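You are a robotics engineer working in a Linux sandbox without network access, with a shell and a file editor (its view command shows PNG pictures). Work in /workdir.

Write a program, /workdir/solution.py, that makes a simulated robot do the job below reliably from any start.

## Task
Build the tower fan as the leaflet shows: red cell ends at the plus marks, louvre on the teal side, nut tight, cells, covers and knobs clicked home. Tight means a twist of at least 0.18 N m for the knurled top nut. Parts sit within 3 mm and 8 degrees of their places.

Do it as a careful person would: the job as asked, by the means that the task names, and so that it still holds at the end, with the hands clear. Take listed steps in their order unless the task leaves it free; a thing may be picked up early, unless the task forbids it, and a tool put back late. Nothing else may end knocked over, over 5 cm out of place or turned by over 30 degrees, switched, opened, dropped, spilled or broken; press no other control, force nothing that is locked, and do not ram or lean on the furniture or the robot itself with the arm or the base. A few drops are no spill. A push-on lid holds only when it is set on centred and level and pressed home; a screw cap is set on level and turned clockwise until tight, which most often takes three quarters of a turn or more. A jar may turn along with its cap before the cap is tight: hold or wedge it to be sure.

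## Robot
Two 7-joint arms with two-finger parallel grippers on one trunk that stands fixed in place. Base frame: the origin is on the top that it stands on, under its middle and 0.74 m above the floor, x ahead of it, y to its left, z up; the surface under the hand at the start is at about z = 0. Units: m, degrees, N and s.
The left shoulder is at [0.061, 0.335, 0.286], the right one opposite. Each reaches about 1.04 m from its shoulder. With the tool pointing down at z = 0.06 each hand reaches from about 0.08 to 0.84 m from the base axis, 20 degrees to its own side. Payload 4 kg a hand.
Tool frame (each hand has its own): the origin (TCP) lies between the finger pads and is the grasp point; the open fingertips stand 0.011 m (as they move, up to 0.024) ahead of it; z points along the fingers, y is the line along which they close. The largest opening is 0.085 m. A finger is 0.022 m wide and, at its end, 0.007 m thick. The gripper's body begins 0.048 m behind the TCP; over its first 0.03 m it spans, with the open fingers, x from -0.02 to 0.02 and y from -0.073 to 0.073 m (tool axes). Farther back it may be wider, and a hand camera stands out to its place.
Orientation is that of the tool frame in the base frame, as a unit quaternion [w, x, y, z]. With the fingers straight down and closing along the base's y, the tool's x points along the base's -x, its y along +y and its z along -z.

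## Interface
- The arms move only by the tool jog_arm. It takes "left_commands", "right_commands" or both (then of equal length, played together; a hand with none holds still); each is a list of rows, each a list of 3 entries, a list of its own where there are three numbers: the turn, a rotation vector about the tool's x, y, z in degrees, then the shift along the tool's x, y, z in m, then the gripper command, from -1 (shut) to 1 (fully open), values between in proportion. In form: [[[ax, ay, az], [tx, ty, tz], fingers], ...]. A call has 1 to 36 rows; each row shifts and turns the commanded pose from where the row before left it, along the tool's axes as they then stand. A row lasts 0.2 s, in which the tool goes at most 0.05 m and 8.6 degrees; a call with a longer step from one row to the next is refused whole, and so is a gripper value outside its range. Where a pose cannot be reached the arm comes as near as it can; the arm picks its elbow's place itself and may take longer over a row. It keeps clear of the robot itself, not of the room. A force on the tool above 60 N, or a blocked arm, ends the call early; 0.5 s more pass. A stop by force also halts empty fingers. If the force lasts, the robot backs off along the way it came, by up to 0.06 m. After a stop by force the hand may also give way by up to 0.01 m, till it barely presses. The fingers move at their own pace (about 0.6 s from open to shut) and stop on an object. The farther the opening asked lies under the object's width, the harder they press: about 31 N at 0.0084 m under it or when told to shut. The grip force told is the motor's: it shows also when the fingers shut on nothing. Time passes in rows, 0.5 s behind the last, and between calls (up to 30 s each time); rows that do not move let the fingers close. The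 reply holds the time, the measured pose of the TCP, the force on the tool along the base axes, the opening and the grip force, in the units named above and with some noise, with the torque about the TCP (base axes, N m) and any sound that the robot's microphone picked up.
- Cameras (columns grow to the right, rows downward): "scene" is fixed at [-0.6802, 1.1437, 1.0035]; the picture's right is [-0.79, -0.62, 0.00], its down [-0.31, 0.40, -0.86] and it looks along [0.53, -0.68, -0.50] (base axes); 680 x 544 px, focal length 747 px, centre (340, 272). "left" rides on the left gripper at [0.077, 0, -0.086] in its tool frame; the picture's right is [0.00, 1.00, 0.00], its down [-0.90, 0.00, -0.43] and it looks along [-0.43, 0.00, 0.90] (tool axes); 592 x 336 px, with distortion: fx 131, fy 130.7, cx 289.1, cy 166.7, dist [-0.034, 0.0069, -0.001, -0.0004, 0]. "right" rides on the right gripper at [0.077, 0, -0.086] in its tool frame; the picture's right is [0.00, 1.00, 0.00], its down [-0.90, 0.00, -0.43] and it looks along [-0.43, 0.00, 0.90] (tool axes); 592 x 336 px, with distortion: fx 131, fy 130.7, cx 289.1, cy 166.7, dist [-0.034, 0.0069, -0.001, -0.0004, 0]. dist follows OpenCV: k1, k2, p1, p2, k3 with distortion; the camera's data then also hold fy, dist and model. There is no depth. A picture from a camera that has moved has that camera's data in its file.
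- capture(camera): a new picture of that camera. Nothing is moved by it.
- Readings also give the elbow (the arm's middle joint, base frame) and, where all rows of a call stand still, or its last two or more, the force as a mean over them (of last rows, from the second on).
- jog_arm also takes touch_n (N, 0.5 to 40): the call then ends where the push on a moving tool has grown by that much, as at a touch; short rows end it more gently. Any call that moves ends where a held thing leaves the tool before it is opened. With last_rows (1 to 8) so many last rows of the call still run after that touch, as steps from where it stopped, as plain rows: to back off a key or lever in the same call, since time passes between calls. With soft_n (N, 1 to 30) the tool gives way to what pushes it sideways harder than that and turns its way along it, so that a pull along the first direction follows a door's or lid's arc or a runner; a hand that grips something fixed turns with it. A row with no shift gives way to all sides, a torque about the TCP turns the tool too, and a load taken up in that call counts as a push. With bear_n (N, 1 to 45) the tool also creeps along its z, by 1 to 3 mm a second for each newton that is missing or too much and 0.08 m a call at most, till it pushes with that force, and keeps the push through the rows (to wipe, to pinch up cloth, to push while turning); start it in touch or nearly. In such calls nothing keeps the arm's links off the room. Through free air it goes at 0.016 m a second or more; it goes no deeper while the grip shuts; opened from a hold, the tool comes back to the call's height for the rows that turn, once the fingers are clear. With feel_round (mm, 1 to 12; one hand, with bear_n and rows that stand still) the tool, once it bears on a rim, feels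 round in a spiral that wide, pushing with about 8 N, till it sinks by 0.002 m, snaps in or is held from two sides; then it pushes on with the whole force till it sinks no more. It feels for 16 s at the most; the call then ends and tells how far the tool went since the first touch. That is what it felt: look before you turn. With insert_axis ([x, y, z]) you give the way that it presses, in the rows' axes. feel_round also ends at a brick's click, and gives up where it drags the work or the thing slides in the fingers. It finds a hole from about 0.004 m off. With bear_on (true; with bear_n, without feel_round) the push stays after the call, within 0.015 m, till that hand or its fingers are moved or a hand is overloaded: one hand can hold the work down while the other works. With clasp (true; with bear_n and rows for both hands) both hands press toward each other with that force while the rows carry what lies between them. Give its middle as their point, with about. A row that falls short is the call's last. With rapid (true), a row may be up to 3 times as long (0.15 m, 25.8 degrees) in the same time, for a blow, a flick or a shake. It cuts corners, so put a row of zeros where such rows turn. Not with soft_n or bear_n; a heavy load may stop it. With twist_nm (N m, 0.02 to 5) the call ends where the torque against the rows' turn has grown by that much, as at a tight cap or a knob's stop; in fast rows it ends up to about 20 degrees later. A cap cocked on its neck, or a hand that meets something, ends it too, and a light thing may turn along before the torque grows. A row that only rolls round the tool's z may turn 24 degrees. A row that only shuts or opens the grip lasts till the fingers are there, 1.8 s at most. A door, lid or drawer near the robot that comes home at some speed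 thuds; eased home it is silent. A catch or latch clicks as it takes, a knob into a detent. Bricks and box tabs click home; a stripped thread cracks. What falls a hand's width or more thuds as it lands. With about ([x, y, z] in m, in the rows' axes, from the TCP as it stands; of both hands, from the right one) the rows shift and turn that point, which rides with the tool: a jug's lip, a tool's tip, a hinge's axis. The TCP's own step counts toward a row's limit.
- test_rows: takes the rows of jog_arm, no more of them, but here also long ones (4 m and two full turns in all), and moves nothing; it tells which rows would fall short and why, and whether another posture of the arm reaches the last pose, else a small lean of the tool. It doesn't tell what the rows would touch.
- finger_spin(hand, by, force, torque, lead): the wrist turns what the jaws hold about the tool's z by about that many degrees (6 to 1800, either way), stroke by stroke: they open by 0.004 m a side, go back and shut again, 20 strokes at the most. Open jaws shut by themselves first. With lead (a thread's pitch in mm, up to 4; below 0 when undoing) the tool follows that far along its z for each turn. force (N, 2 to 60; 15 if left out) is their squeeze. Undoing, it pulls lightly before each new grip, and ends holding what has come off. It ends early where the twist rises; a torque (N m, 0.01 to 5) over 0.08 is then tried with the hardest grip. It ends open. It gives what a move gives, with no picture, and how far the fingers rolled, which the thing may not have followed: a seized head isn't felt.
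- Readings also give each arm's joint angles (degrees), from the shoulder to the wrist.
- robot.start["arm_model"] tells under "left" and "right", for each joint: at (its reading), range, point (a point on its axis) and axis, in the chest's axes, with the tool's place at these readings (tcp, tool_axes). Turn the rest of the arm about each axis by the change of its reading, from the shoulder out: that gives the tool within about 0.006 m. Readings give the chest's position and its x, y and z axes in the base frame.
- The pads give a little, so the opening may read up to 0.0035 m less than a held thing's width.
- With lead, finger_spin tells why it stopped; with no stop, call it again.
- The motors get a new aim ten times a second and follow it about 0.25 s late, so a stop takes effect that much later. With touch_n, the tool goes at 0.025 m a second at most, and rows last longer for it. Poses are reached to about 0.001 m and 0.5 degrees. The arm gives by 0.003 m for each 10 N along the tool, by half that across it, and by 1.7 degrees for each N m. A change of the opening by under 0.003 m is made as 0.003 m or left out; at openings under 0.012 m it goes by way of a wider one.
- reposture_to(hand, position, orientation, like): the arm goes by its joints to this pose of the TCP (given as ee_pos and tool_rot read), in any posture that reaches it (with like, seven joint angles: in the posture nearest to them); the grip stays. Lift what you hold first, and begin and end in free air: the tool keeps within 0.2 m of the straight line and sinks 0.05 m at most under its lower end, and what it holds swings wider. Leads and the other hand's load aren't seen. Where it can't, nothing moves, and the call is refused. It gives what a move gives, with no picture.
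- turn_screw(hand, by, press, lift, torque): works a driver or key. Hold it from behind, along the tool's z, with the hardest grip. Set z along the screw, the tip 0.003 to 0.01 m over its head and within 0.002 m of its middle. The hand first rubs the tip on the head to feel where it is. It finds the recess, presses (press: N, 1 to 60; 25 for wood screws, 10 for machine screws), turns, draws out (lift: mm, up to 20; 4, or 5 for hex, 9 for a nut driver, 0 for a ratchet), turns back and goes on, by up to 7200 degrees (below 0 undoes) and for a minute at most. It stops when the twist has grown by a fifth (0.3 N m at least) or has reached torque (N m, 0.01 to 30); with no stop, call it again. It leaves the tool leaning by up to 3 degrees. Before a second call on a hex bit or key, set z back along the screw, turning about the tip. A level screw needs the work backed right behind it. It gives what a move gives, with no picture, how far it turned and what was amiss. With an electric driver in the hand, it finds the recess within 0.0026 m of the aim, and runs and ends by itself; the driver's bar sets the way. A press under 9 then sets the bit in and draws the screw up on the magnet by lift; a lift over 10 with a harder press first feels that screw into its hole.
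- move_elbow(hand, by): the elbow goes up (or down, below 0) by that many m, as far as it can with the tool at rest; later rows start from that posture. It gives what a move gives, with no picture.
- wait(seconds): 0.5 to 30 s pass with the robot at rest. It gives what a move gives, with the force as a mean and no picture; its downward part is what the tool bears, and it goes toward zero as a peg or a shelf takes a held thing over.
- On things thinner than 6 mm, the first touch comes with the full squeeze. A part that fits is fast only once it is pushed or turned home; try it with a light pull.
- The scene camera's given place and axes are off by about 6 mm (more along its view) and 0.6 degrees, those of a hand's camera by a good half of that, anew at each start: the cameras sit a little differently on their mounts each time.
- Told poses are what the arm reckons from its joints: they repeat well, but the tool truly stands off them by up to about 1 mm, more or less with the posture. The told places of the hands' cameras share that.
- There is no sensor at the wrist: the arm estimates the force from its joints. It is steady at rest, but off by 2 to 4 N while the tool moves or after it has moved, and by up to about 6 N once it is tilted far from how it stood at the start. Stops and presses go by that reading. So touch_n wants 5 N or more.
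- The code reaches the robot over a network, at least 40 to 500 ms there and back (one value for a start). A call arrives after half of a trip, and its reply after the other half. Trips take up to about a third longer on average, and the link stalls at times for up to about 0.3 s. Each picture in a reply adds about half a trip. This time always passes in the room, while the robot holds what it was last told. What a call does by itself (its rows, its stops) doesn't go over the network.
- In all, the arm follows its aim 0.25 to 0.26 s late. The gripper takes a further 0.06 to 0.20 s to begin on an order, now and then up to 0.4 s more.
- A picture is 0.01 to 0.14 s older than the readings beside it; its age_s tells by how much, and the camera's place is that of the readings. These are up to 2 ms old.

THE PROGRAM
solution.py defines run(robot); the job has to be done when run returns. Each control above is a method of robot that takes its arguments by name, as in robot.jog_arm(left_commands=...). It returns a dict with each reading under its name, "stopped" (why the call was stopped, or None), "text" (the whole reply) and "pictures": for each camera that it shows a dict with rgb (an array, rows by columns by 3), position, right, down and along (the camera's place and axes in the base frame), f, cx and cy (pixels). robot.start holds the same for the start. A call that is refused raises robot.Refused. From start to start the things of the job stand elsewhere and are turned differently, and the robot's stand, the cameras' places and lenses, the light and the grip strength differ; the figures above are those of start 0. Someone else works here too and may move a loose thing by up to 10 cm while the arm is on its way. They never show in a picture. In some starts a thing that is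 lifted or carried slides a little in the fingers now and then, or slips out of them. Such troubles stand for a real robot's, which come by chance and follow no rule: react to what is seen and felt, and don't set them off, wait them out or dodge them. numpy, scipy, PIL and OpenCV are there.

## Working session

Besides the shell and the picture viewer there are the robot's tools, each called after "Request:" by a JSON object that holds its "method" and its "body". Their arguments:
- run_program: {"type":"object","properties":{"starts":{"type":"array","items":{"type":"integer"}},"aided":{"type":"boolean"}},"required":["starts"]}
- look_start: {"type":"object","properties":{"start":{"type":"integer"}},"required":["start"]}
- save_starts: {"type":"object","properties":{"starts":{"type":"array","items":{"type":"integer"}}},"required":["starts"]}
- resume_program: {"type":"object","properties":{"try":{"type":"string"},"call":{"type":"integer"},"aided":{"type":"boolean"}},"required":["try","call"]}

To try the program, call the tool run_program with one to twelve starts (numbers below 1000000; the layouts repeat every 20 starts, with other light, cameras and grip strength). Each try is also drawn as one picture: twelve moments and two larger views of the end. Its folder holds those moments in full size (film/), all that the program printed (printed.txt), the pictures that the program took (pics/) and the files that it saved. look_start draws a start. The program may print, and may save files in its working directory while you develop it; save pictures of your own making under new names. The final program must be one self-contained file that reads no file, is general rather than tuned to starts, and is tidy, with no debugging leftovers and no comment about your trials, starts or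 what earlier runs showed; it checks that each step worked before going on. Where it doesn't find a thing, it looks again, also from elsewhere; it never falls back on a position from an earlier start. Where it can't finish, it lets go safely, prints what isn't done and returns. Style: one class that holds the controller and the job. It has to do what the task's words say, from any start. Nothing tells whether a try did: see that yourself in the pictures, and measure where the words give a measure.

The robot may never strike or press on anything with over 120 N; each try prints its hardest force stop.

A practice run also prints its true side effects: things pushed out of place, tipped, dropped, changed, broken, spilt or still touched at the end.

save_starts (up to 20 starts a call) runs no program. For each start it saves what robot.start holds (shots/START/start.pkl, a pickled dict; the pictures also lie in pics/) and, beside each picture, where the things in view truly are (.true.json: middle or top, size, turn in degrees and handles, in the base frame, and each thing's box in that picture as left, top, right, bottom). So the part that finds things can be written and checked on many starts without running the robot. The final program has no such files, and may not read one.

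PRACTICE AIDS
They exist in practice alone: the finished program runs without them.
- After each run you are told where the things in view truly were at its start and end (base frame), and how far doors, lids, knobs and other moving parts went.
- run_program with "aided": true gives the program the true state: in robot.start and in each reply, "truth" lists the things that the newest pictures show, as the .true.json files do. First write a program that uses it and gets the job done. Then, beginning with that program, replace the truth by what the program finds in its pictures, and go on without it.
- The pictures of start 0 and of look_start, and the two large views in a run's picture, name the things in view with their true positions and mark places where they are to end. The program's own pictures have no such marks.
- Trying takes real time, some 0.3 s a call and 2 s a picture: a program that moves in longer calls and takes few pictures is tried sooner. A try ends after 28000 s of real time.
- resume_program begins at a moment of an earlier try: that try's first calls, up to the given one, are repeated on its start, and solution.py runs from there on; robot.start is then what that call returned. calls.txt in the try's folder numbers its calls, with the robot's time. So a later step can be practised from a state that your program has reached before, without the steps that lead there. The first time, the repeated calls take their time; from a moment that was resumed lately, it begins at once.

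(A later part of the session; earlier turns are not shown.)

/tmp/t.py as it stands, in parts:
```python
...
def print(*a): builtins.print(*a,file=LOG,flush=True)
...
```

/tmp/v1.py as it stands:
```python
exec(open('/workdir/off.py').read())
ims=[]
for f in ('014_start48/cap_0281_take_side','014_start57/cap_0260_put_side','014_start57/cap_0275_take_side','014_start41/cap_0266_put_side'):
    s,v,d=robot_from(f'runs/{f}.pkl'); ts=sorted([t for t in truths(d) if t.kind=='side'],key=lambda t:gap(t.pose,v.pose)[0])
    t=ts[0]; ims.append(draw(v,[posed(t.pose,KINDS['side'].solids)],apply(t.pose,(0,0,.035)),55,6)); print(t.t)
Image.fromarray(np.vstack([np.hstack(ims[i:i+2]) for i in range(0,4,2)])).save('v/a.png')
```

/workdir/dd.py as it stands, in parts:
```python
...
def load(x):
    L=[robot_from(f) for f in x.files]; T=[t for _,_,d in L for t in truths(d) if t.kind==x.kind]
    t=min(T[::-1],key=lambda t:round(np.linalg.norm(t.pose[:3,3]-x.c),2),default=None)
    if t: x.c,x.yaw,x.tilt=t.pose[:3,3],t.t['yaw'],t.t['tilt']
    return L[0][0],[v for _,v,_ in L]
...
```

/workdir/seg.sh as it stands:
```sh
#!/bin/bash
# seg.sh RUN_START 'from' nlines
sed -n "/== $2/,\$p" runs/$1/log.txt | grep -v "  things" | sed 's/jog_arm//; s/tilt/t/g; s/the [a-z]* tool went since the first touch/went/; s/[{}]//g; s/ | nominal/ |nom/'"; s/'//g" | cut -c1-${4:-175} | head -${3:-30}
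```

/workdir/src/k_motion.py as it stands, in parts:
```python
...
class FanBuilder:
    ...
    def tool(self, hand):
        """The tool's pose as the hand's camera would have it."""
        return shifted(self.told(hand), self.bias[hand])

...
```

Request:
{"method": "run_program", "body": {"starts": [100,101,102,103,104,105,106,107,108,109], "aided": true}}

```text
start 100: the program ran to its end; ended at 3406 s after 1469 calls; force stops 1, the hardest at 84 N; side effects: none; picture: runs/018_start100/film.png
truly, at the start (base frame, m): tower base middle [0.22, -0.071, 0.076], turned -7.0 degrees; ring motor middle [0.385, 0.344, 0.009], turned -140.0 degrees; top plate middle [0.217, -0.279, 0.011], turned 166.0 degrees; impeller drum middle [0.277, 0.064, 0.016], turned -124.0 degrees; impeller drum middle [0.063, 0.144, 0.016], turned -135.0 degrees; impeller drum middle [-0.006, 0.133, 0.016], turned 167.0 degrees; grooved side middle [0.37, -0.24, 0.065], turned 73.0 degrees; grooved side middle [0.356, -0.287, 0.065], turned -107.0 degrees; slatted louvre middle [0.312, -0.359, 0.065], turned -107.0 degrees; intake mesh middle [0.358, -0.373, 0.065], turned -107.0 degrees; knurled top nut middle [-0.033, -0.267, 0.01], turned 121.0 degrees; tower cell middle [0.175, 0.058, 0.009], turned 162.0 degrees; cell cover middle [0.146, 0.205, 0.011], turned -108.0 degrees; fluted knob middle [-0.048, -0.35, 0.007], turned 39.0 degrees; tower cell middle [0.279, 0.227, 0.009], turned -133.0 degrees; cell cover middle [0.195, 0.339, 0.011], turned -65.0 degrees
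truly, at the end (base frame, m): tower base middle [0.195, -0.179, 0.076], turned -6.0 degrees; ring motor middle [0.385, 0.344, 0.009], turned -140.0 degrees; top plate middle [0.215, -0.293, 0.011], turned -178.0 degrees; impeller drum middle [0.277, 0.064, 0.016], turned -124.0 degrees; impeller drum middle [0.063, 0.144, 0.016], turned -135.0 degrees; impeller drum middle [-0.006, 0.133, 0.016], turned 167.0 degrees; grooved side middle [0.37, -0.24, 0.065], turned 73.0 degrees; grooved side middle [0.356, -0.287, 0.065], turned -107.0 degrees; slatted louvre middle [0.312, -0.359, 0.065], turned -107.0 degrees; intake mesh middle [0.358, -0.373, 0.065], turned -107.0 degrees; knurled top nut middle [-0.033, -0.267, 0.01], turned 121.0 degrees; tower cell middle [0.209, -0.158, 0.026], turned -94.0 degrees; cell cover middle [0.146, 0.205, 0.011], turned -108.0 degrees; fluted knob middle [-0.048, -0.35, 0.007], turned 39.0 degrees; tower cell middle [0.279, 0.227, 0.009], turned -133.0 degrees; cell cover middle [0.195, 0.339, 0.011], turned -65.0 degrees

start 101: the program ran to its end; ended at 2225 s after 1041 calls; force stops 9, the hardest at 91 N; side effects: tf roof is still touched; tf nut is still touched; picture: runs/018_start101/film.png
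truly, at the start (base frame, m): tower base middle [0.074, -0.168, 0.076], turned -153.0 degrees; ring motor middle [0.324, -0.15, 0.009], turned -136.0 degrees; top plate middle [0.325, -0.528, 0.011], turned 105.0 degrees; impeller drum middle [0.24, -0.17, 0.016], turned 32.0 degrees; impeller drum middle [0.08, -0.027, 0.016], turned -89.0 degrees; impeller drum middle [0.35, 0.228, 0.016], turned 168.0 degrees; grooved side middle [0.333, -0.268, 0.065], turned 77.0 degrees; grooved side middle [0.321, -0.317, 0.065], turned -103.0 degrees; slatted louvre middle [0.282, -0.391, 0.065], turned -103.0 degrees; intake mesh middle [0.328, -0.402, 0.065], turned -103.0 degrees; knurled top nut middle [0.216, -0.273, 0.01], turned -161.0 degrees; tower cell middle [0.143, 0.027, 0.009], turned 124.0 degrees; cell cover middle [0.141, 0.159, 0.011], turned -16.0 degrees; tower cell middle [0.327, 0.101, 0.009], turned 76.0 degrees; cell cover middle [0.243, 0.302, 0.011], turned -68.0 degrees; fluted knob middle [0.177, -0.506, 0.007], turned -78.0 degrees
truly, at the end (base frame, m): tower base middle [0.284, -0.061, 0.076], turned -97.0 degrees; top plate middle [0.284, -0.061, 0.137], turned -97.0 degrees; grooved side middle [0.288, -0.032, 0.073], turned 83.0 degrees; grooved side middle [0.28, -0.09, 0.073], turned -97.0 degrees; slatted louvre middle [0.262, -0.058, 0.073], turned 83.0 degrees; intake mesh middle [0.306, -0.063, 0.073], turned 83.0 degrees; knurled top nut middle [0.284, -0.061, 0.152], turned -76.0 degrees; cell cover middle [0.33, -0.067, 0.025], turned 83.0 degrees; cell cover middle [0.238, -0.055, 0.025], turned -97.0 degrees; tower fan leaflet middle [0.549, -0.036, 0.133], turned -86.0 degrees; slotted block middle [0.315, -0.341, 0.012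], turned -103.0 degrees; carton of louvres middle [0.543, -0.375, 0.085], turned -89.0 degrees; carton of covers middle [0.549, -0.565, 0.055], turned -88.0 degrees; carton of ring motors middle [0.549, 0.285, 0.07], turned -91.0 degrees

start 102: the program ran to its end; ended at 6680 s after 2613 calls; force stops 0; side effects: none; picture: runs/018_start102/film.png
truly, at the start (base frame, m): tower base middle [0.28, -0.201, 0.076], turned -179.0 degrees; ring motor middle [0.347, 0.082, 0.009], turned -107.0 degrees; top plate middle [0.286, -0.341, 0.011], turned -177.0 degrees; impeller drum middle [0.418, -0.123, 0.016], turned 129.0 degrees; impeller drum middle [0.336, 0.152, 0.016], turned 174.0 degrees; impeller drum middle [0.404, 0.004, 0.016], turned -105.0 degrees; grooved side middle [0.273, -0.442, 0.065], turned 104.0 degrees; grooved side middle [0.286, -0.49, 0.065], turned -76.0 degrees; slatted louvre middle [0.285, -0.574, 0.065], turned -76.0 degrees; intake mesh middle [0.332, -0.562, 0.065], turned -76.0 degrees; knurled top nut middle [0.127, -0.495, 0.01], turned 22.0 degrees; tower cell middle [0.154, -0.014, 0.009], turned 137.0 degrees; cell cover middle [0.061, 0.112, 0.011], turned -98.0 degrees; fluted knob middle [0.195, -0.609, 0.007], turned 85.0 degrees; tower cell middle [0.251, 0.039, 0.009], turned 89.0 degrees; cell cover middle [0.177, 0.16, 0.011], turned 72.0 degrees
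truly, at the end (base frame, m): tower base middle [0.28, -0.201, 0.076], turned -179.0 degrees; ring motor middle [0.281, -0.201, 0.023], turned -122.0 degrees; top plate middle [0.28, -0.201, 0.137], turned -179.0 degrees; impeller drum middle [0.28, -0.201, 0.112], turned 116.0 degrees; impeller drum middle [0.281, -0.201, 0.048], turned 160.0 degrees; impeller drum middle [0.281, -0.201, 0.08], turned -144.0 degrees; grooved side middle [0.251, -0.201, 0.073], turned -179.0 degrees; grooved side middle [0.31, -0.2, 0.073], turned 1.0 degrees; slatted louvre middle [0.28, -0.178, 0.073], turned 1.0 degrees; intake mesh middle [0.282, -0.223, 0.073], turned 1.0 degrees; knurled top nut middle [0.265, -0.2, 0.152], turned 19.0 degrees; cell cover middle [0.281, -0.247, 0.025], turned -179.0 degrees; fluted knob middle [0.195, -0.609, 0.007], turned 85.0 degrees; cell cover middle [0.28, -0.155, 0.025], turned 1.0 degrees; fluted knob middle [-0.005, -0.583, 0.007], turned -179.0 degrees; slotted block middle [0.292, -0.514, 0.012], turned -76.0 degrees

start 103: the program ran to its end; ended at 4296 s after 1887 calls; force stops 0; side effects: none; picture: runs/018_start103/film.png
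truly, at the start (base frame, m): tower base middle [0.333, -0.246, 0.076], turned 179.0 degrees; ring motor middle [0.353, -0.04, 0.009], turned -158.0 degrees; top plate middle [0.18, -0.318, 0.011], turned 9.0 degrees; impeller drum middle [0.214, -0.221, 0.016], turned 39.0 degrees; impeller drum middle [0.26, 0.085, 0.016], turned 115.0 degrees; impeller drum middle [0.126, -0.078, 0.016], turned -84.0 degrees; grooved side middle [0.31, -0.367, 0.065], turned 108.0 degrees; grooved side middle [0.326, -0.414, 0.065], turned -72.0 degrees; slatted louvre middle [0.332, -0.498, 0.065], turned -72.0 degrees; intake mesh middle [0.377, -0.483, 0.065], turned -72.0 degrees; knurled top nut middle [0.15, -0.469, 0.01], turned -52.0 degrees; tower cell middle [0.272, -0.066, 0.009], turned 5.0 degrees; cell cover middle [0.105, 0.128, 0.011], turned 114.0 degrees; fluted knob middle [0.209, -0.581, 0.007], turned -178.0 degrees; tower cell middle [0.219, 0.032, 0.009], turned 178.0 degrees; cell cover middle [0.35, 0.172, 0.011], turned 97.0 degrees
truly, at the end (base frame, m): tower base middle [0.359, -0.23, 0.076], turned -157.0 degrees; top plate middle [0.308, 0.07, 0.011], turned 143.0 degrees; impeller drum middle [0.359, -0.23, 0.112], turned 77.0 degrees; grooved side middle [0.386, -0.219, 0.073], turned 23.0 degrees; grooved side middle [0.332, -0.242, 0.073], turned -157.0 degrees; slatted louvre middle [0.35, -0.21, 0.073], turned 23.0 degrees; intake mesh middle [0.368, -0.251, 0.073], turned 23.0 degrees; knurled top nut middle [0.15, -0.469, 0.01], turned -52.0 degrees; cell cover middle [0.377, -0.273, 0.025], turned 23.0 degrees; fluted knob middle [0.209, -0.581, 0.007], turned -178.0 degrees; cell cover middle [0.341, -0.188, 0.025], turned 23.0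 degrees; fluted knob middle [0.315, -0.692, 0.007], turned -148.0 degrees; slotted block middle [0.334, -0.438, 0.012], turned -71.0 degrees; carton of louvres middle [0.593, -0.525, 0.085], turned -89.0 degrees; carton of trim rings middle [0.599, 0.555, 0.055], turned -88.0 degrees

start 104: the program ran to its end; ended at 2545 s after 1181 calls; force stops 0; side effects: none; picture: runs/018_start104/film.png
truly, at the start (base frame, m): tower base middle [0.217, -0.185, 0.076], turned 169.0 degrees; ring motor middle [0.367, -0.19, 0.009], turned -141.0 degrees; top plate middle [0.074, -0.567, 0.011], turned -121.0 degrees; impeller drum middle [0.342, 0.206, 0.016], turned -101.0 degrees; impeller drum middle [0.215, 0.324, 0.016], turned -114.0 degrees; impeller drum middle [0.421, 0.381, 0.016], turned -134.0 degrees; grooved side middle [0.35, -0.328, 0.065], turned 119.0 degrees; grooved side middle [0.374, -0.372, 0.065], turned -61.0 degrees; slatted louvre middle [0.394, -0.453, 0.065], turned -61.0 degrees; intake mesh middle [0.436, -0.43, 0.065], turned -61.0 degrees; knurled top nut middle [0.122, -0.382, 0.01], turned -11.0 degrees; tower cell middle [0.035, 0.111, 0.009], turned -144.0 degrees; cell cover middle [0.282, 0.109, 0.011], turned -105.0 degrees; fluted knob middle [0.18, -0.45, 0.007], turned -158.0 degrees; tower cell middle [0.244, -0.007, 0.009], turned -99.0 degrees; cell cover middle [0.2, 0.193, 0.011], turned -52.0 degrees
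truly, at the end (base frame, m): tower base middle [0.222, -0.191, 0.076], turned 163.0 degrees; top plate middle [0.222, -0.191, 0.137], turned -17.0 degrees; grooved side middle [0.195, -0.183, 0.073], turned 163.0 degrees; grooved side middle [0.25, -0.2, 0.073], turned -17.0 degrees; slatted louvre middle [0.229, -0.169, 0.073], turned -17.0 degrees; intake mesh middle [0.216, -0.213, 0.073], turned 163.0 degrees; knurled top nut middle [0.222, -0.191, 0.15], turned 58.0 degrees; cell cover middle [0.209, -0.235, 0.025], turned 163.0 degrees; fluted knob middle [0.247, -0.198, 0.147], turned -130.0 degrees; cell cover middle [0.236, -0.147, 0.025], turned -17.0 degrees; fluted knob middle [0.198, -0.183, 0.147], turned 169.0 degrees; slotted block middle [0.386, -0.394, 0.012], turned -61.0 degrees; carton of louvres middle [0.593, -0.425, 0.085], turned -89.0 degrees; carton of drums middle [0.593, 0.425, 0.055], turned -92.0 degrees

start 105: the program ran to its end; ended at 2098 s after 915 calls; force stops 0; side effects: none; picture: runs/018_start105/film.png
truly, at the start (base frame, m): tower base middle [0.16, 0.014, 0.076], turned 119.0 degrees; ring motor middle [0.28, -0.05, 0.009], turned -89.0 degrees; top plate middle [0.16, -0.164, 0.011], turned -119.0 degrees; impeller drum middle [0.388, 0.131, 0.016], turned 65.0 degrees; impeller drum middle [0.37, -0.18, 0.016], turned -60.0 degrees; impeller drum middle [0.345, 0.286, 0.016], turned 161.0 degrees; grooved side middle [0.344, -0.267, 0.065], turned 86.0 degrees; grooved side middle [0.34, -0.317, 0.065], turned -94.0 degrees; slatted louvre middle [0.313, -0.396, 0.065], turned -94.0 degrees; intake mesh middle [0.361, -0.4, 0.065], turned -94.0 degrees; knurled top nut middle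 [0.253, -0.371, 0.01], turned -131.0 degrees; tower cell middle [0.086, 0.157, 0.009], turned -98.0 degrees; cell cover middle [0.227, 0.156, 0.011], turned -99.0 degrees; fluted knob middle [0.139, -0.462, 0.007], turned 146.0 degrees; tower cell middle [0.288, 0.127, 0.009], turned 73.0 degrees; cell cover middle [0.222, 0.278, 0.011], turned 120.0 degrees
truly, at the end (base frame, m): tower base middle [0.159, 0.015, 0.076], turned 117.0 degrees; top plate middle [0.159, 0.014, 0.137], turned -62.0 degrees; grooved side middle [0.146, 0.04, 0.073], turned 117.0 degrees; grooved side middle [0.172, -0.011, 0.073], turned -63.0 degrees; intake mesh middle [0.139, 0.004, 0.073], turned -63.0 degrees; knurled top nut middle [0.159, 0.015, 0.15], turned -125.0 degrees; cell cover middle [0.118, -0.006, 0.025], turned -63.0 degrees; fluted knob middle [0.171, -0.009, 0.147], turned 5.0 degrees; cell cover middle [0.2, 0.036, 0.025], turned 118.0 degrees; fluted knob middle [0.147, 0.037, 0.147], turned -137.0 degrees; carton of louvres middle [0.593, -0.425, 0.085], turned -89.0 degrees; slotted block middle [0.339, -0.342, 0.012], turned -94.0 degrees; carton of drums middle [0.593, 0.425, 0.055], turned -92.0 degrees

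start 106: the program ran to its end; ended at 2108 s after 1010 calls; force stops 0; side effects: none; picture: runs/018_start106/film.png
truly, at the start (base frame, m): tower base middle [0.257, -0.153, 0.076], turned -140.0 degrees; ring motor middle [0.111, -0.25, 0.009], turned -169.0 degrees; top plate middle [0.423, -0.318, 0.011], turned -97.0 degrees; impeller drum middle [0.048, -0.098, 0.016], turned 157.0 degrees; impeller drum middle [0.318, -0.326, 0.016], turned -70.0 degrees; impeller drum middle [0.262, 0.065, 0.016], turned 16.0 degrees; grooved side middle [0.349, -0.449, 0.065], turned 110.0 degrees; grooved side middle [0.366, -0.496, 0.065], turned -70.0 degrees; slatted louvre middle [0.373, -0.58, 0.065], turned -70.0 degrees; intake mesh middle [0.418, -0.564, 0.065], turned -70.0 degrees; knurled top nut middle [0.255, -0.472, 0.01], turned -151.0 degrees; tower cell middle [0.149, 0.031, 0.009], turned 106.0 degrees; cell cover middle [0.1, 0.177, 0.011], turned 26.0 degrees; fluted knob middle [0.176, -0.452, 0.007], turned -135.0 degrees; tower cell middle [0.391, -0.032, 0.009], turned -129.0 degrees; cell cover middle [0.343, 0.134, 0.011], turned -72.0 degrees
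truly, at the end (base frame, m): tower base middle [0.257, -0.153, 0.076], turned -141.0 degrees; top plate middle [0.257, -0.153, 0.137], turned -141.0 degrees; impeller drum middle [0.258, -0.153, 0.112], turned -163.0 degrees; impeller drum middle [0.258, -0.153, 0.08], turned -121.0 degrees; impeller drum middle [0.258, -0.153, 0.048], turned -5.0 degrees; grooved side middle [0.235, -0.172, 0.073], turned -141.0 degrees; grooved side middle [0.28, -0.135, 0.073], turned 39.0 degrees; slatted louvre middle [0.243, -0.136, 0.073], turned 39.0 degrees; intake mesh middle [0.272, -0.17, 0.073], turned 39.0 degrees; knurled top nut middle [0.257, -0.153, 0.15], turned 167.0 degrees; cell cover middle [0.286, -0.189, 0.025], turned 39.0 degrees; fluted knob middle [0.237, -0.17, 0.147], turned -52.0 degrees; cell cover middle [0.229, -0.117, 0.025], turned 39.0 degrees; fluted knob middle [0.277, -0.137, 0.147], turned 157.0 degrees; slotted block middle [0.374, -0.52, 0.012], turned -70.0 degrees; carton of louvres middle [0.593, -0.525, 0.085], turned -89.0 degrees

start 107: the program ran to its end; ended at 2128 s after 959 calls; force stops 0; side effects: tf cell0 is still touched; picture: runs/018_start107/film.png
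truly, at the start (base frame, m): tower base middle [0.155, -0.185, 0.076], turned 18.0 degrees; ring motor middle [0.095, 0.009, 0.009], turned -162.0 degrees; top plate middle [0.231, -0.489, 0.011], turned 23.0 degrees; impeller drum middle [0.433, -0.056, 0.016], turned 64.0 degrees; impeller drum middle [0.295, -0.145, 0.016], turned -177.0 degrees; impeller drum middle [0.271, 0.239, 0.016], turned -128.0 degrees; grooved side middle [0.365, -0.287, 0.065], turned 93.0 degrees; grooved side middle [0.367, -0.337, 0.065], turned -87.0 degrees; slatted louvre middle [0.35, -0.419, 0.065], turned -87.0 degrees; intake mesh middle [0.398, -0.417, 0.065], turned -87.0 degrees; tower cell middle [0.158, -0.039, 0.009], turned -68.0 degrees; cell cover middle [0.194, 0.149, 0.011], turned 83.0 degrees; tower cell middle [0.24, -0.055, 0.009], turned -129.0 degrees; cell cover middle [0.326, 0.113, 0.011], turned 101.0 degrees; fluted knob middle [0.259, -0.696, 0.007], turned 116.0 degrees; carton of louvres middle [0.593, -0.525, 0.085], turned -89.0 degrees
truly, at the end (base frame, m): tower base middle [0.155, -0.185, 0.076], turned 18.0 degrees; ring motor middle [0.093, 0.009, 0.009], turned -163.0 degrees; top plate middle [0.231, -0.489, 0.011], turned 23.0 degrees; impeller drum middle [0.433, -0.056, 0.016], turned 64.0 degrees; impeller drum middle [0.295, -0.145, 0.016], turned -177.0 degrees; impeller drum middle [0.271, 0.239, 0.016], turned -128.0 degrees; grooved side middle [0.365, -0.287, 0.065], turned 93.0 degrees; grooved side middle [0.367, -0.337, 0.065], turned -87.0 degrees; slatted louvre middle [0.35, -0.419, 0.065], turned -87.0 degrees; intake mesh middle [0.398, -0.417, 0.065], turned -87.0 degrees; knurled top nut middle [0.071, -0.462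, 0.01], turned -73.0 degrees; tower cell middle [0.412, -0.25, 0.334], turned 114.0 degrees; cell cover middle [0.194, 0.149, 0.011], turned 83.0 degrees; tower cell middle [0.169, -0.229, 0.023], turned 18.0 degrees; cell cover middle [0.326, 0.113, 0.011], turned 101.0 degrees; fluted knob middle [0.259, -0.696, 0.007], turned 116.0 degrees

start 108: the program ran to its end; ended at 5310 s after 2312 calls; force stops 1, the hardest at 64 N; side effects: none; picture: runs/018_start108/film.png
truly, at the start (base frame, m): tower base middle [0.394, -0.263, 0.076], turned -162.0 degrees; ring motor middle [0.381, -0.069, 0.009], turned 136.0 degrees; top plate middle [0.117, -0.18, 0.011], turned -91.0 degrees; impeller drum middle [0.158, -0.052, 0.016], turned 166.0 degrees; impeller drum middle [0.374, 0.095, 0.016], turned 161.0 degrees; impeller drum middle [0.111, 0.105, 0.016], turned 80.0 degrees; grooved side middle [0.342, -0.398, 0.065], turned 84.0 degrees; grooved side middle [0.337, -0.448, 0.065], turned -96.0 degrees; slatted louvre middle [0.306, -0.526, 0.065], turned -96.0 degrees; intake mesh middle [0.354, -0.531, 0.065], turned -96.0 degrees; knurled top nut middle [0.167, -0.496, 0.01], turned -175.0 degrees; tower cell middle [0.252, -0.142, 0.009], turned 94.0 degrees; cell cover middle [0.116, 0.182, 0.011], turned 131.0 degrees; fluted knob middle [0.252, -0.596, 0.007], turned 152.0 degrees; tower cell middle [0.306, -0.109, 0.009], turned -107.0 degrees; cell cover middle [0.395, 0.232, 0.011], turned -2.0 degrees
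truly, at the end (base frame, m): tower base middle [0.088, -0.629, 0.076], turned -162.0 degrees; ring motor middle [0.088, -0.629, 0.023], turned 134.0 degrees; top plate middle [0.088, -0.628, 0.135], turned -162.0 degrees; impeller drum middle [0.088, -0.628, 0.048], turned -91.0 degrees; impeller drum middle [0.088, -0.629, 0.08], turned -123.0 degrees; grooved side middle [0.355, -0.674, 0.005], turned -164.0 degrees; grooved side middle [0.32, -0.043, 0.005], turned -6.0 degrees; slatted louvre middle [0.014, -0.719, 0.002], turned 73.0 degrees; intake mesh middle [0.096, -0.651, 0.073], turned 19.0 degrees; knurled top nut middle [0.199, -0.511, 0.013], turned 5.0 degrees; cell cover middle [0.103, -0.672, 0.025], turned 18.0 degrees; fluted knob middle [0.418, -0.575, 0.007], turned -170.0 degrees; cell cover middle [0.074, -0.585, 0.025], turned 18.0 degrees; fluted knob middle [0.215, -0.774, 0.007], turned -178.0 degrees; slotted block middle [0.334, -0.472, 0.012], turned -96.0 degrees; carton of louvres middle [0.593, -0.525, 0.085], turned -89.0 degrees

start 109: the program ran to its end; ended at 4323 s after 2035 calls; force stops 0; side effects: none; picture: runs/018_start109/film.png
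truly, at the start (base frame, m): tower base middle [0.198, -0.208, 0.076], turned 67.0 degrees; ring motor middle [0.41, -0.155, 0.009], turned 159.0 degrees; top plate middle [0.221, -0.413, 0.011], turned 4.0 degrees; impeller drum middle [0.253, 0.093, 0.016], turned -1.0 degrees; impeller drum middle [0.048, 0.155, 0.016], turned -73.0 degrees; impeller drum middle [0.36, 0.27, 0.016], turned 121.0 degrees; grooved side middle [0.402, -0.336, 0.065], turned 63.0 degrees; grooved side middle [0.379, -0.381, 0.065], turned -117.0 degrees; slatted louvre middle [0.323, -0.443, 0.065], turned -117.0 degrees; intake mesh middle [0.366, -0.465, 0.065], turned -117.0 degrees; knurled top nut middle [0.207, -0.531, 0.01], turned -54.0 degrees; tower cell middle [0.086, -0.087, 0.009], turned 21.0 degrees; cell cover middle [0.138, 0.063, 0.011], turned -39.0 degrees; fluted knob middle [0.261, -0.574, 0.007], turned 96.0 degrees; tower cell middle [0.236, -0.04, 0.009], turned -116.0 degrees; cell cover middle [0.274, 0.179, 0.011], turned 90.0 degrees
truly, at the end (base frame, m): tower base middle [0.141, -0.169, 0.076], turned 66.0 degrees; ring motor middle [0.141, -0.169, 0.023], turned 151.0 degrees; top plate middle [0.221, -0.413, 0.011], turned 4.0 degrees; impeller drum middle [0.14, -0.169, 0.048], turned 5.0 degrees; impeller drum middle [0.141, -0.169, 0.112], turned 10.0 degrees; impeller drum middle [0.141, -0.169, 0.08], turned 68.0 degrees; grooved side middle [0.48, -0.356, 0.005], turned 96.0 degrees; grooved side middle [0.379, -0.381, 0.065], turned -117.0 degrees; slatted louvre middle [0.323, -0.443, 0.065], turned -117.0 degrees; intake mesh middle [0.366, -0.465, 0.065], turned -117.0 degrees; knurled top nut middle [0.207, -0.531, 0.01], turned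 -54.0 degrees; cell cover middle [0.183, -0.188, 0.025], turned 66.0 degrees; fluted knob middle [0.261, -0.574, 0.007], turned 96.0 degrees; cell cover middle [0.099, -0.15, 0.025], turned -114.0 degrees; fluted knob middle [0.286, -0.658, 0.007], turned -12.0 degrees; slotted block middle [0.368, -0.403, 0.012], turned -117.0 degrees
```

```bash
cd /workdir; cat > rep.sh <<'E'
#!/bin/bash
# rep.sh RUN : setbacks per start
for d in runs/$1*; do echo "--- $d"; grep -E "^[a-zA-Z]|LOST|FORCED|Error|force on the tool pa" $d/log.txt | grep -v "^==\|was dropped\|has left the" | sed 's/ jog_arm / /; s/\.0\b//g; s/stopped in row.*left the tool.*//' | cut -c1-${2:-90} | uniq -c | sed 's/^ *1 //; s/^ *//'; done
E
./rep.sh 018_start10[0-4]
```

```text
--- runs/018_start100
FORCED 67 cell [199, -86, 211]
4 first cell: the cell is not where it was
first cell: the cell is not between the fingers
first cell: the cell is not where it was
first cell: the left hand was stopped: stopped in row 2 (left hand): the force on the tool
# 1054 {} [197.5, -155.4, 113.7] z None F [-0.5, 1.7, 0.7] Tz 0.39 w 0.0852 |  stops so 
first cell: the left hand fell short
first cell: the cell is not where it was
first cell: the cell is not between the fingers
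first cell: the cell is not where it was
Not done: first cell, second cell, first cover, second cover, ring motor, first drum, seco
END 1469 3406.3
--- runs/018_start101
FORCED 233 drum [75, -165, 201]
FORCED 399 side [100, -154, 244]
nut: the nut does not get tight
nut: the nut is not between the fingers
FORCED 853 nut [75, -167, 195]
3 nut: the base is not where it was
# 993 {} [319.7, -9.4, 169.6] z 148.9 F [1, -2.4, -8.1] Tz -0.14 w 0.0244 |  stops so fa
nut: the left hand was stopped: stopped in row 4 (left hand): the force on the tool passed
# 999 {} [331.8, -50.5, 163.5] z 142.9 F [0.5, -0.7, -4.2] Tz -0.18 w 0.0248 |  stops so
nut: the left hand was stopped: stopped in row 5 (left hand): the force on the tool passed
# 1005 {} [271.8, -81.5, 163.8] z 143.1 F [-0.2, -1.6, -3.9] Tz -0.2 w 0.0248 |  stops s
nut: the left hand was stopped: stopped in row 5 (left hand): the force on the tool passed
# 1011 {} [226.5, -51.6, 164] z 143.4 F [0.1, -1.4, -4.2] Tz -0.15 w 0.0248 |  stops so 
nut: the left hand was stopped: stopped in row 5 (left hand): the force on the tool passed
# 1017 {} [333.8, 24.9, 164.2] z 143.6 F [1.2, -4.9, 4.6] Tz -0.13 w 0.0248 |  stops so 
nut: the left hand was stopped: stopped in row 5 (left hand): the force on the tool passed
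# 1023 {} [316.1, -50.9, 165] z 144.4 F [0.8, -1.3, -5.9] Tz -0.15 w 0.0248 |  stops so 
nut: the left hand was stopped: stopped in row 5 (left hand): the force on the tool passed
Not done: nut, first knob, second knob
# 1029 {} [272.5, -68.2, 164.2] z 143.5 F [-0.4, -3.1, -2.5] Tz -0.09 w 0.0248 |  stops 
# 1035 {} [316, -36.4, 163.9] z 143.3 F [-0.5, -0.7, -3.6] Tz 0.01 w 0.0248 |  stops so 
# 1041 {} [286.1, -66.4, 164] z 143.4 F [0.5, -1.3, -4.2] Tz 0.02 w 0.0248 |  stops so f
END 1041 2225.4
--- runs/018_start102
LOST 60 [158, -18, 74] after 8.4 s  
FORCED 178 cell [299, -125, 187]
FORCED 425 drum [263, -71, 156]
FORCED 559 side [254, -201, 243]
FORCED 759 louvre [282, -178, 244]
4 louvre: the base is not where it was
FORCED 1296 mesh [281, -222, 243]
2 mesh: the right arm finds no free way
FORCED 1451 plate [281, -200, 193]
FORCED 1574 nut [344, -237, 210]
2 nut: the nut is not where it was
nut: the nut does not get tight
nut: the nut is not between the fingers
5 nut: the nut cannot be reached
nut: the nut is not between the fingers
nut: the nut cannot be reached
Not done: nut, first knob, second knob
END 2613 6679.3
--- runs/018_start103
looking round: the base does not show alike in all pictures
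FORCED 157 cell [386, -280, 193]
first cover: the left hand fell short
FORCED 398 motor [382, -234, 194]
FORCED 491 drum [382, -235, 202]
FORCED 658 side [359, -442, 221]
FORCED 836 mesh [381, -257, 243]
mesh: the mesh is not between the fingers
mesh: the mesh is not where it was
mesh: the mesh cannot be reached
FORCED 1204 plate [357, -243, 193]
4 top plate: the top plate does not go in
top plate: the left hand fell short
6 top plate: the top plate does not go in
Not done: top plate, nut, first knob, second knob
END 1887 4295.4
--- runs/018_start104
FORCED 225 drum [331, 102, 149]
LOST 339 [355, 228, 75] after 7.3 s  
LOST 454 [329, -44, 208] after 12.8 s  heard: thud stopped in row 9 (left hand): the hel
FORCED 574 side [189, -180, 239]
first side: the side is not in its place
FORCED 887 nut [373, 31, 55]
FORCED 1042 knob [272, -334, 191]
END 1181 2544.9
```

```bash
cd /workdir && ./rep.sh 018_start10[5-9] 80; sed -n '/FORCED 67/,$p' runs/018_start100/log.txt | grep -E "INSPECT|aim|grasp" | cut -c1-150 | head -12
```

```text
--- runs/018_start105
FORCED 64 cell [200, 37, 193]
FORCED 426 side [175, -10, 242]
louvre: the louvre has tipped in the fingers
FORCED 562 mesh [142, 4, 242]
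FORCED 796 knob [232, -360, 159]
END 915 2097.8
--- runs/018_start106
FORCED 128 cover [227, -116, 195]
FORCED 285 motor [257, -153, 194]
FORCED 477 side [278, -134, 245]
FORCED 638 plate [256, -153, 193]
FORCED 814 knob [277, -137, 192]
second knob: the second knob does not go home
END 1010 2107.6
--- runs/018_start107
FORCED 64 cell [171, -228, 194]
LOST 153 [174, -226, 213] after 22.6 s  heard: thud stopped in row 5 (left han
LOST 323 [163, -93, 216] after 13.4 s  heard: thud stopped in row 21 (left han
10 second cell: the cell cannot be reached
second cell: the left arm finds no free way
Not done: second cell, first cover, second cover, ring motor, first drum, second
END 959 2127
--- runs/018_start108
FORCED 86 cell [275, -274, 162]
LOST 343 [217, -91, 147] after 9.8 s  heard: thud stopped in row 3 (left hand)
FORCED 452 drum [316, -168, 200]
FORCED 596 side [403, -232, 244]
FORCED 748 mesh [368, -219, 243]
3 mesh: the base is not where it was
# 1021 reposture_to {'hand': 'right'} [179.2, -607.8, 77.8] z None F [-4.5, 4.
mesh: the right arm was stopped: stopped (right hand): the force on the tool pas
mesh: the mesh is not in its place
FORCED 1446 plate [87, -626, 193]
2 top plate: the plate is not between the fingers
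3 top plate: the top plate does not go in
top plate: the plate is not between the fingers
3 top plate: the base is not where it was
LOST 2126 reposture_to [353, -500, 294] after 35.3 s heard: thud stops so far:
top plate: the plate is not between the fingers
Not done: top plate, nut, first knob, second knob
END 2312 5310
--- runs/018_start109
FORCED 100 cell [156, -191, 193]
second cell: the second cell does not go home
2 second cell: the second cell does not go in
LOST 353 [103, -142, 66] after 96 s  TOUCH
LOST 448 [102, -142, 125] after 16 s  
FORCED 619 cover [130, -27, 193]
LOST 780 [409, -148, 76] after 7.3 s  
FORCED 870 motor [141, -171, 194]
FORCED 1059 side [153, -144, 244]
3 first side: the side is not between the fingers
first side: the side cannot be reached
2 first side: the side is not between the fingers
5 first side: the side cannot be reached
Not done: first side, second side, louvre, mesh, top plate, nut, first knob, sec
END 2035 4322.6
  INSPECT 145 cell [199.0, -86.0, 70.0] sup 0.67 ([225.0, -53.0, 30.0], 'err [-0.1, -1.6, 0.8] yaw -0.6 tilt 11.1/148')
  INSPECT 174 cell [225.0, -53.0, 30.0] sup 0.66 ([225.0, -52.0, 30.0], 'err [-0.3, -1.2, 0.7] yaw -0.3 tilt 11.8/148')
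  aim 179 base [0.72] [0.64] moved [-0.1, 1.2, -0.0] err [-1.0, -1.3, -0.0] yaw 0.4 tilt 0.0/0
  grasp left pitch 0 / 0 [219.0, -72.0, -0.0] w 6.0 22.0 cost 0.4
  aim 192 base [0.36, 0.75] [0.17, 0.63, 0.04, 0.07, 0.0, 0.06] moved [0.1, -1.4, -0.0] err [-0.9, -1.4, -0.0] yaw 0.3 tilt 0.0/0
  aim 195 cell [0.12] [] moved [0.0, 0.0, 0.0] err [67.7, 17.8, 0.7] yaw 0.7 tilt 11.8/149
  INSPECT 275 cell [225.0, -52.0, 10.0] sup 0.56 ([157.0, -72.0, 29.0], 'err [-0.4, -1.7, -0.2] yaw 0.4 tilt 8.3/149')
  INSPECT 302 cell [157.0, -72.0, 29.0] sup 0.64 ([156.0, -70.0, 30.0], 'err [-1.3, -0.3, 0.9] yaw 0.1 tilt 10.6/149')
  aim 306 base [0.56] [0.5] moved [-1.5, 2.6, 0.0] err [-1.5, -5.9, -0.0] yaw 0.0 tilt 0.0/0
  grasp left pitch 0 / 0 [149.0, -89.0, -0.0] w 6.0 22.0 cost 0.5
  aim 319 base [0.38, 0.65] [0.18, 0.62, 0.06, 0.06, 0.03] moved [-0.1, 4.3, -0.0] err [-1.1, -0.7, -0.0] yaw -0.4 tilt 0.0/0
  aim 323 cell [0.2] [] moved [0.0, 0.0, 0.0] err [-61.3, 68.7, 0.9] yaw 1.1 tilt 10.6/152
```

```bash
cd /workdir && ./seg.sh 018_start101 "nut" 34 230 | grep -v INSPECT
```

```text
== nut call 649 clock 1253.9 cpu 102
  aim 653 nut [0.59] [0.74] moved [0.2, 0.1, -0.0] err [-0.4, 1.3, -0.0] yaw 0 t 0.0/0
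  grasp left pitch 0 / 0 [216.0, -272.0, 10.0] w 25.0 41.0 cost 0.5
  hold 662 [0.8, 0.8] 44 moved [0.2, -0.2, 0.7] [0.1, 0.2, 0.0] err [-0.2, 0.3, 0.9] yaw 0 t 0.2/1 |nom [-0.3, 0.6, 1.6] yaw 0 t 0.2/1
  tower 662 0.69 261 moved [0.8, 0.3, -0.2] err [1.0, 1.5, -0.2] yaw -0.1 t 0.0/0
  hold 665 [0.68, 0.69] 46 moved [0.4, -0.1, 0.5] [0.0, 0.3, -0.0] err [-0.4, 0.8, 0.6] yaw 0 t 0.2/1 |nom [-0.3, 1.1, 1.1] yaw 0 t 0.4/1
  tower 665 0.68 279 moved [-0.4, -0.3, 0.1] err [0.6, 1.2, -0.2] yaw -0.1 t 0.0/0
  home 149.3
  # 667   [73.3, -168.0, 192.2] z 168.3 F [2.2, -0.4, 0.6] Tz -0.05 w 0.0253 | 
  # 668  touch_n: 8 [73.0, -168.6, 180.5] z 156.6 F [-1.3, -3.0, 3.9] Tz -0.13 w 0.0253 | 
  hold 669 [0.39, 0.43, 0.43] 43 moved [0.1, -0.2, 0.6] [0.1, 0.2, 0.0] err [-0.3, 0.6, 0.5] yaw 0 t 0.1/0 |nom [-0.5, 0.9, 1.1] yaw 0 t 0.2/0
  # 670 finger_spin hand: left, by: 1080, force: 20, torque: 0.07, lead: 1.0 [74.1, -168.9, 181.9] z 157.9 F [0.5, -3.0, 1.5] Tz -0.05 w 0.0375 | fingers rolled: 650.0 strokes: 7
  # 671 finger_spin hand: left, by: 1080, force: 20, torque: 0.07, lead: 1.0 [74.4, -169.1, 182.8] z 158.8 F [1.6, -2.0, 1.4] Tz -0.12 w 0.0375 | fingers rolled: 540.0 strokes: 7
  # 672 finger_spin hand: left, by: 1080, force: 20, torque: 0.07, lead: 1.0 [73.7, -168.3, 185.7] z 161.7 F [1.0, -1.6, 1.1] Tz -0.2 w 0.0 | fingers rolled: 180.0 strokes: 3 stopped: the grip shut on nothing
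  # 673 finger_spin hand: left, by: 1080, force: 20, torque: 0.07, lead: 1.0 [73.7, -168.4, 185.7] z 161.7 F [0.9, -1.8, 0.9] Tz -0.21 w 0.0 | fingers rolled: 0.0 strokes: 0 stopped: the jaws are shut, and hold nothing
nut: the nut does not get tight
  RECOVER 676
  tower 735 0.64 276 moved [0.7, 0.2, 0.5] err [1.3, 1.3, 0.3] yaw 0.1 t 0.0/0
  aim 735 nut [0.64, 0.49] [] moved [0.7, 0.6, 0.5] err [0.9, 1.7, 10.2] yaw 0 t 0.8/0
  grasp left pitch -1 / 0 [75.0, -166.0, 162.0] w 25.0 41.0 cost 0.6
nut: the nut is not between the fingers
  RECOVER 739
  aim 847 nut [0.47] [] moved [1.4, -1.5, 0.0] err [2.2, 1.3, -1.4] yaw 0 t 3.0/0
  grasp left pitch -3 / 0 [76.0, -167.0, 151.0] w 25.0 41.0 cost 0.6
  FORCED 853 nut [75.0, -167.0, 195.0]
nut: the nut was dropped
  RECOVER 853
  aim 965 nut [0.47] [] moved [0.8, -1.9, 0.0] err [0.2, -0.9, 0.6] yaw 0 t 6.3/0
  grasp left pitch 4 / 0 [74.0, -170.0, 153.0] w 25.0 41.0 cost 0.5
  hold 974 [0.52, 0.58, 0.58] 39 moved [-0.3, 0.2, 0.5] [-0.1, 0.8, -0.0] err [-0.6, 0.3, 1.2] yaw 0 t 0.9/3 |nom [-0.6, -0.1, 1.7] yaw 0 t 0.1/3
```

```bash
cd /workdir && for r in 016_start61 016_start62 016_start64 016_start66 016_start67 016_start70 016_start71 016_start76 018_start101 018_start102 018_start104 018_start105 018_start106; do echo -n "$r: "; sed -n '/== nut/,/== first knob/p' runs/$r/log.txt | grep -E "touch_n': 8|finger_spin" | sed -E 's/.*(jog_arm|finger_spin).*\] z ([0-9.]+) F.*\| *(fingers rolled: ([0-9]+).0 strokes: ([0-9]+))?(.{0,30}).*/\2(\4,\5\6)/; s/ stopped: the//; s/twist/tw/' | tr '\n' ' ' | cut -c1-260; echo; done; python - <<'E'
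import pickle,glob
for r in ('018_start101','016_start61'):
  for f in sorted(glob.glob(f'/workdir/runs/{r}/cap*put_nut*'))[:3]:
    d=pickle.load(open(f,'rb')); print(f[-30:],d['read'][d['hand']+'_joint angles'])
print([a for a in zip(*d['arms']['left'][3:])])
E
```

```text
016_start61: 155.8(,) 154.0(710,8) 152.6(540,7) 151.0(540,7) 148.6(328,6 tw at the wri) 148.5(37,2 tw at the wri) 148.5(2,2 tw at the wri) 

016_start62: 156.0(,) 154.1(940,6) 151.7(900,6) 150.5(296,4 tw at the wri) 150.8(120,3) 150.8(120,3) 150.3(58,4 tw at the wri) 150.1(107,3 tw at the wri) 

016_start64: 155.8(,) 152.9(950,6) 151.1(720,5) 149.9(478,5 tw at the wri) 149.7(58,2 tw at the wri) 149.7(2,2 tw at the wri) 

016_start66: 155.4(,) 153.6(890,6) 150.7(890,6) 149.0(361,5 tw at the wri) 148.8(37,2 tw at the wri) 148.8(1,2 tw at the wri) 

016_start67: 156.2(,) 153.4(860,6) 150.8(900,6) 150.1(384,5 tw at the wri) 150.2(48,2 tw at the wri) 150.1(2,2 tw at the wri) 

016_start70: 160.5(,TOUCH) 154.5(,) 152.1(970,6) 150.6(890,6) 149.5(270,4 tw at the wri) 149.8(120,3) 150.9(48,4 tw at the wri) 151.6(120,2) 151.4(87,3 tw at the wri) 

016_start71: 156.1(,) 153.6(940,6) 152.0(900,6) 151.6(296,4 tw at the wri) 151.5(37,2 tw at the wri) 151.7(1,2 tw at the wri) 

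016_start76: 160.6(,TOUCH) 156.2(,) 154.4(930,6) 153.1(900,6) 154.1(373,5 tw at the wri) 154.1(27,2 tw at the wri) 154.3(2,2 tw at the wri) 

018_start101: 156.6(,) 157.9(650,7) 158.8(540,7) 161.7(180,3 grip shut on not) 161.7(0,0 jaws are shut, a) 

018_start102: 162.8(,TOUCH) 155.0(,) 165.8(230,2 grip shut on not) 165.8(0,0 jaws are shut, a) 165.8(0,0 jaws are shut, a) 165.8(0,0 jaws are shut, a) 

018_start104: 156.2(,) 154.3(940,6) 151.8(900,6) 151.1(297,4 tw at the wri) 150.7(37,2 tw at the wri) 150.7(2,2 tw at the wri) 

018_start105: 155.8(,) 154.5(970,6) 152.5(900,6) 151.8(271,4 tw at the wri) 151.4(47,2 tw at the wri) 151.1(2,2 tw at the wri) 

018_start106: 155.8(,) 152.5(870,6) 149.2(900,6) 148.1(373,5 tw at the wri) 148.1(48,2 tw at the wri) 147.8(77,2 tw at the wri) 

_start101/cap_0662_put_nut.pkl [90.5, 29.8, 3.8, 83.1, -2.2, 67.3, 37.2]
_start101/cap_0665_put_nut.pkl [90.6, 31.1, 3.6, 86.1, -1.8, 62.9, 36.4]
_start101/cap_0669_put_nut.pkl [90.4, 32.2, 3.2, 86.7, -2.0, 61.4, 36.5]
6_start61/cap_0435_put_nut.pkl [88.2, 29.7, 0.4, 83.3, -0.4, 67.0, 35.5]
6_start61/cap_0438_put_nut.pkl [89.3, 31.4, 1.8, 85.6, -1.0, 63.0, 36.2]
[(np.float64(-3.0543261909900767), np.float64(3.0543261909900767)), (np.float64(-2.199114857512855), np.float64(2.199114857512855)), (np.float64(-3.0543261909900767), np.float64(3.0543261909900767)), (np.float64(0.03490658503988659), np.float64(2.530727415391778)), (np.float64(-3.0543261909900767), np.float64(3.0543261909900767)), (np.float64(-2.0420352248333655), np.float64(2.0420352248333655)), (np.float64(-3.0543261909900767), np.float64(3.0543261909900767))]
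```

```bash
cd /workdir && sed -n '/FORCED 759/,/== mesh/p' runs/018_start102/log.txt | grep -v "things\|RECOVER" | sed 's/tilt/t/; s/| nominal.*//; s/jog_arm//' | cut -c1-150 | head -40; cat v1.py
```

```text
  FORCED 759 louvre [282.0, -178.0, 244.0]
louvre: the louvre was dropped
  INSPECT 833 louvre [282.0, -178.0, 70.0] sup 0.64 ([283.0, -179.0, 133.0], 'err [0.6, 1.3, 2.2] yaw -0.3 t 3.3/2')
  INSPECT 857 louvre [283.0, -179.0, 133.0] sup 0.68 ([283.0, -180.0, 132.0], 'err [0.7, 0.4, 0.5] yaw -0.1 t 2.2/2')
  aim 863 base [0.42, 0.15] [0.07, 0.09, 0.06, 0.07, 0.06, 0.04] moved [0.0, 0.0, 0.0] err [0.2, 1.5, 0.1] yaw 0.1 t 0.0/0
louvre: the base is not where it was
  INSPECT 937 louvre [283.0, -180.0, 70.0] sup 0.60 ([283.0, -179.0, 140.0], 'err [0.7, 0.9, 9.2] yaw 0.4 t 3.2/2')
  INSPECT 960 louvre [283.0, -179.0, 140.0] sup 0.64 ([283.0, -180.0, 131.0], 'err [0.6, 0.4, 0.4] yaw -0.2 t 2.2/2')
  aim 966 base [0.42, 0.11] [0.07, 0.08, 0.09, 0.06, 0.06, 0.08] moved [0.0, 0.0, 0.0] err [0.1, 1.7, 0.1] yaw 0.2 t 0.0/0
louvre: the base is not where it was
  INSPECT 1036 louvre [283.0, -180.0, 70.0] sup 0.59 ([282.0, -179.0, 133.0], 'err [0.4, 1.3, 1.7] yaw -0.1 t 3.2/2')
  INSPECT 1063 louvre [282.0, -179.0, 133.0] sup 0.63 ([283.0, -180.0, 132.0], 'err [0.6, 0.3, 0.7] yaw -0.3 t 2.2/2')
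  aim 1070 base [0.39, 0.15] [0.07, 0.06, 0.06, 0.07, 0.06, 0.05] moved [0.0, 0.0, 0.0] err [0.3, 1.9, 0.1] yaw 0.5 t 0.0/0
louvre: the base is not where it was
  INSPECT 1146 louvre [283.0, -180.0, 70.0] sup 0.61 ([282.0, -177.0, 126.0], 'err [5.1, 1.4, -1.9] yaw 0.3 t 0.9/4')
  INSPECT 1172 louvre [282.0, -177.0, 126.0] sup 0.64 ([278.0, -178.0, 125.0], 'err [0.6, -0.2, -3.3] yaw -0.2 t 3.7/4')
  aim 1178 base [0.41, 0.15] [0.13, 0.06, 0.05, 0.1, 0.06, 0.08] moved [0.0, 0.0, 0.0] err [0.2, 1.7, 0.1] yaw 0.1 t 0.0/0
louvre: the base is not where it was
  INSPECT 1254 louvre [278.0, -178.0, 70.0] sup 0.60 ([282.0, -174.0, 94.0], 'err [0.1, 0.6, -0.5] yaw 0.1 t 3.4/4')
  aim 1261 louvre [0.73] [] moved [0.1, 0.7, 0.0] err [0.2, 1.3, -0.5] yaw -0.0 t 3.5/4
  grasp right pitch -11 / -12 [282.0, -174.0, 94.0] w 55.0 71.0 cost 1.5
  hold 1269 [0.72, 0.72] 133 moved [0.6, 0.2, 1.7] [-0.1, 0.5, -0.4] err [0.4, 1.1, -0.2] yaw -0.4 t 0.8/1 
  tower 1269 0.66 309 moved [0.2, -0.2, -0.1] err [0.5, 1.4, -0.0] yaw -0.1 t 0.0/0
  hold 1272 [0.73, 0.73] 131 moved [0.4, 0.2, 1.9] [-0.1, 0.5, -0.5] err [-0.0, 0.2, -0.4] yaw -0.2 t 0.4/1 
  tower 1272 0.71 284 moved [-0.4, 0.0, -0.3] err [0.1, 1.4, -0.3] yaw -0.1 t 0.0/0
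  home 72.2
  # 1274  {} [280.1, -175.8, 258.3] z 195.8 F [-1.0, 0.0, 1.1] Tz -0.04 w 0.0549 | 
  # 1275  {'touch_n': 8} [279.9, -176.1, 164.9] z 102.4 F [1.3, -0.9, 0.5] Tz -0.12 w 0.0549 | 
  hold 1276 [0.6, 0.62] 55 moved [1.2, -0.0, 1.0] [0.2, 0.4, -0.4] err [0.3, 2.0, 0.2] yaw -0.4 t 0.5/0 
  tower 1283 0.68 435 moved [-0.2, -0.4, -0.3] err [-0.1, 1.0, -0.6] yaw 0.1 t 0.0/0
  # 1285  {'touch_n': 14} [274.9, -176.4, 157.0] z None F [-0.5, 0.1, 5.1] Tz -0.19 w 0.0 |  TOUCH
  pressed louvre 14 excess 0.3 clicked False
== mesh call 1287 clock 3198.7 cpu 316
exec(open('/workdir/off.py').read())
# v1.py size zoom files... : crops round the base/held part, with the model
size,zoom=int(sys.argv[1]),int(sys.argv[2]); ims=[]
for f in sys.argv[3:]:
    f,_,c=f.partition('@'); s,v,d=robot_from(glob.glob('runs/'+f+'*')[0])
    c=np.array(eval(c))*MM if c else apply(s.base.pose,[0,0,.02])
    ims.append(draw(v,[],c,size,zoom))
tile(ims,min(int(os.environ.get('C',4)),len(ims)),'v/a.png')
```

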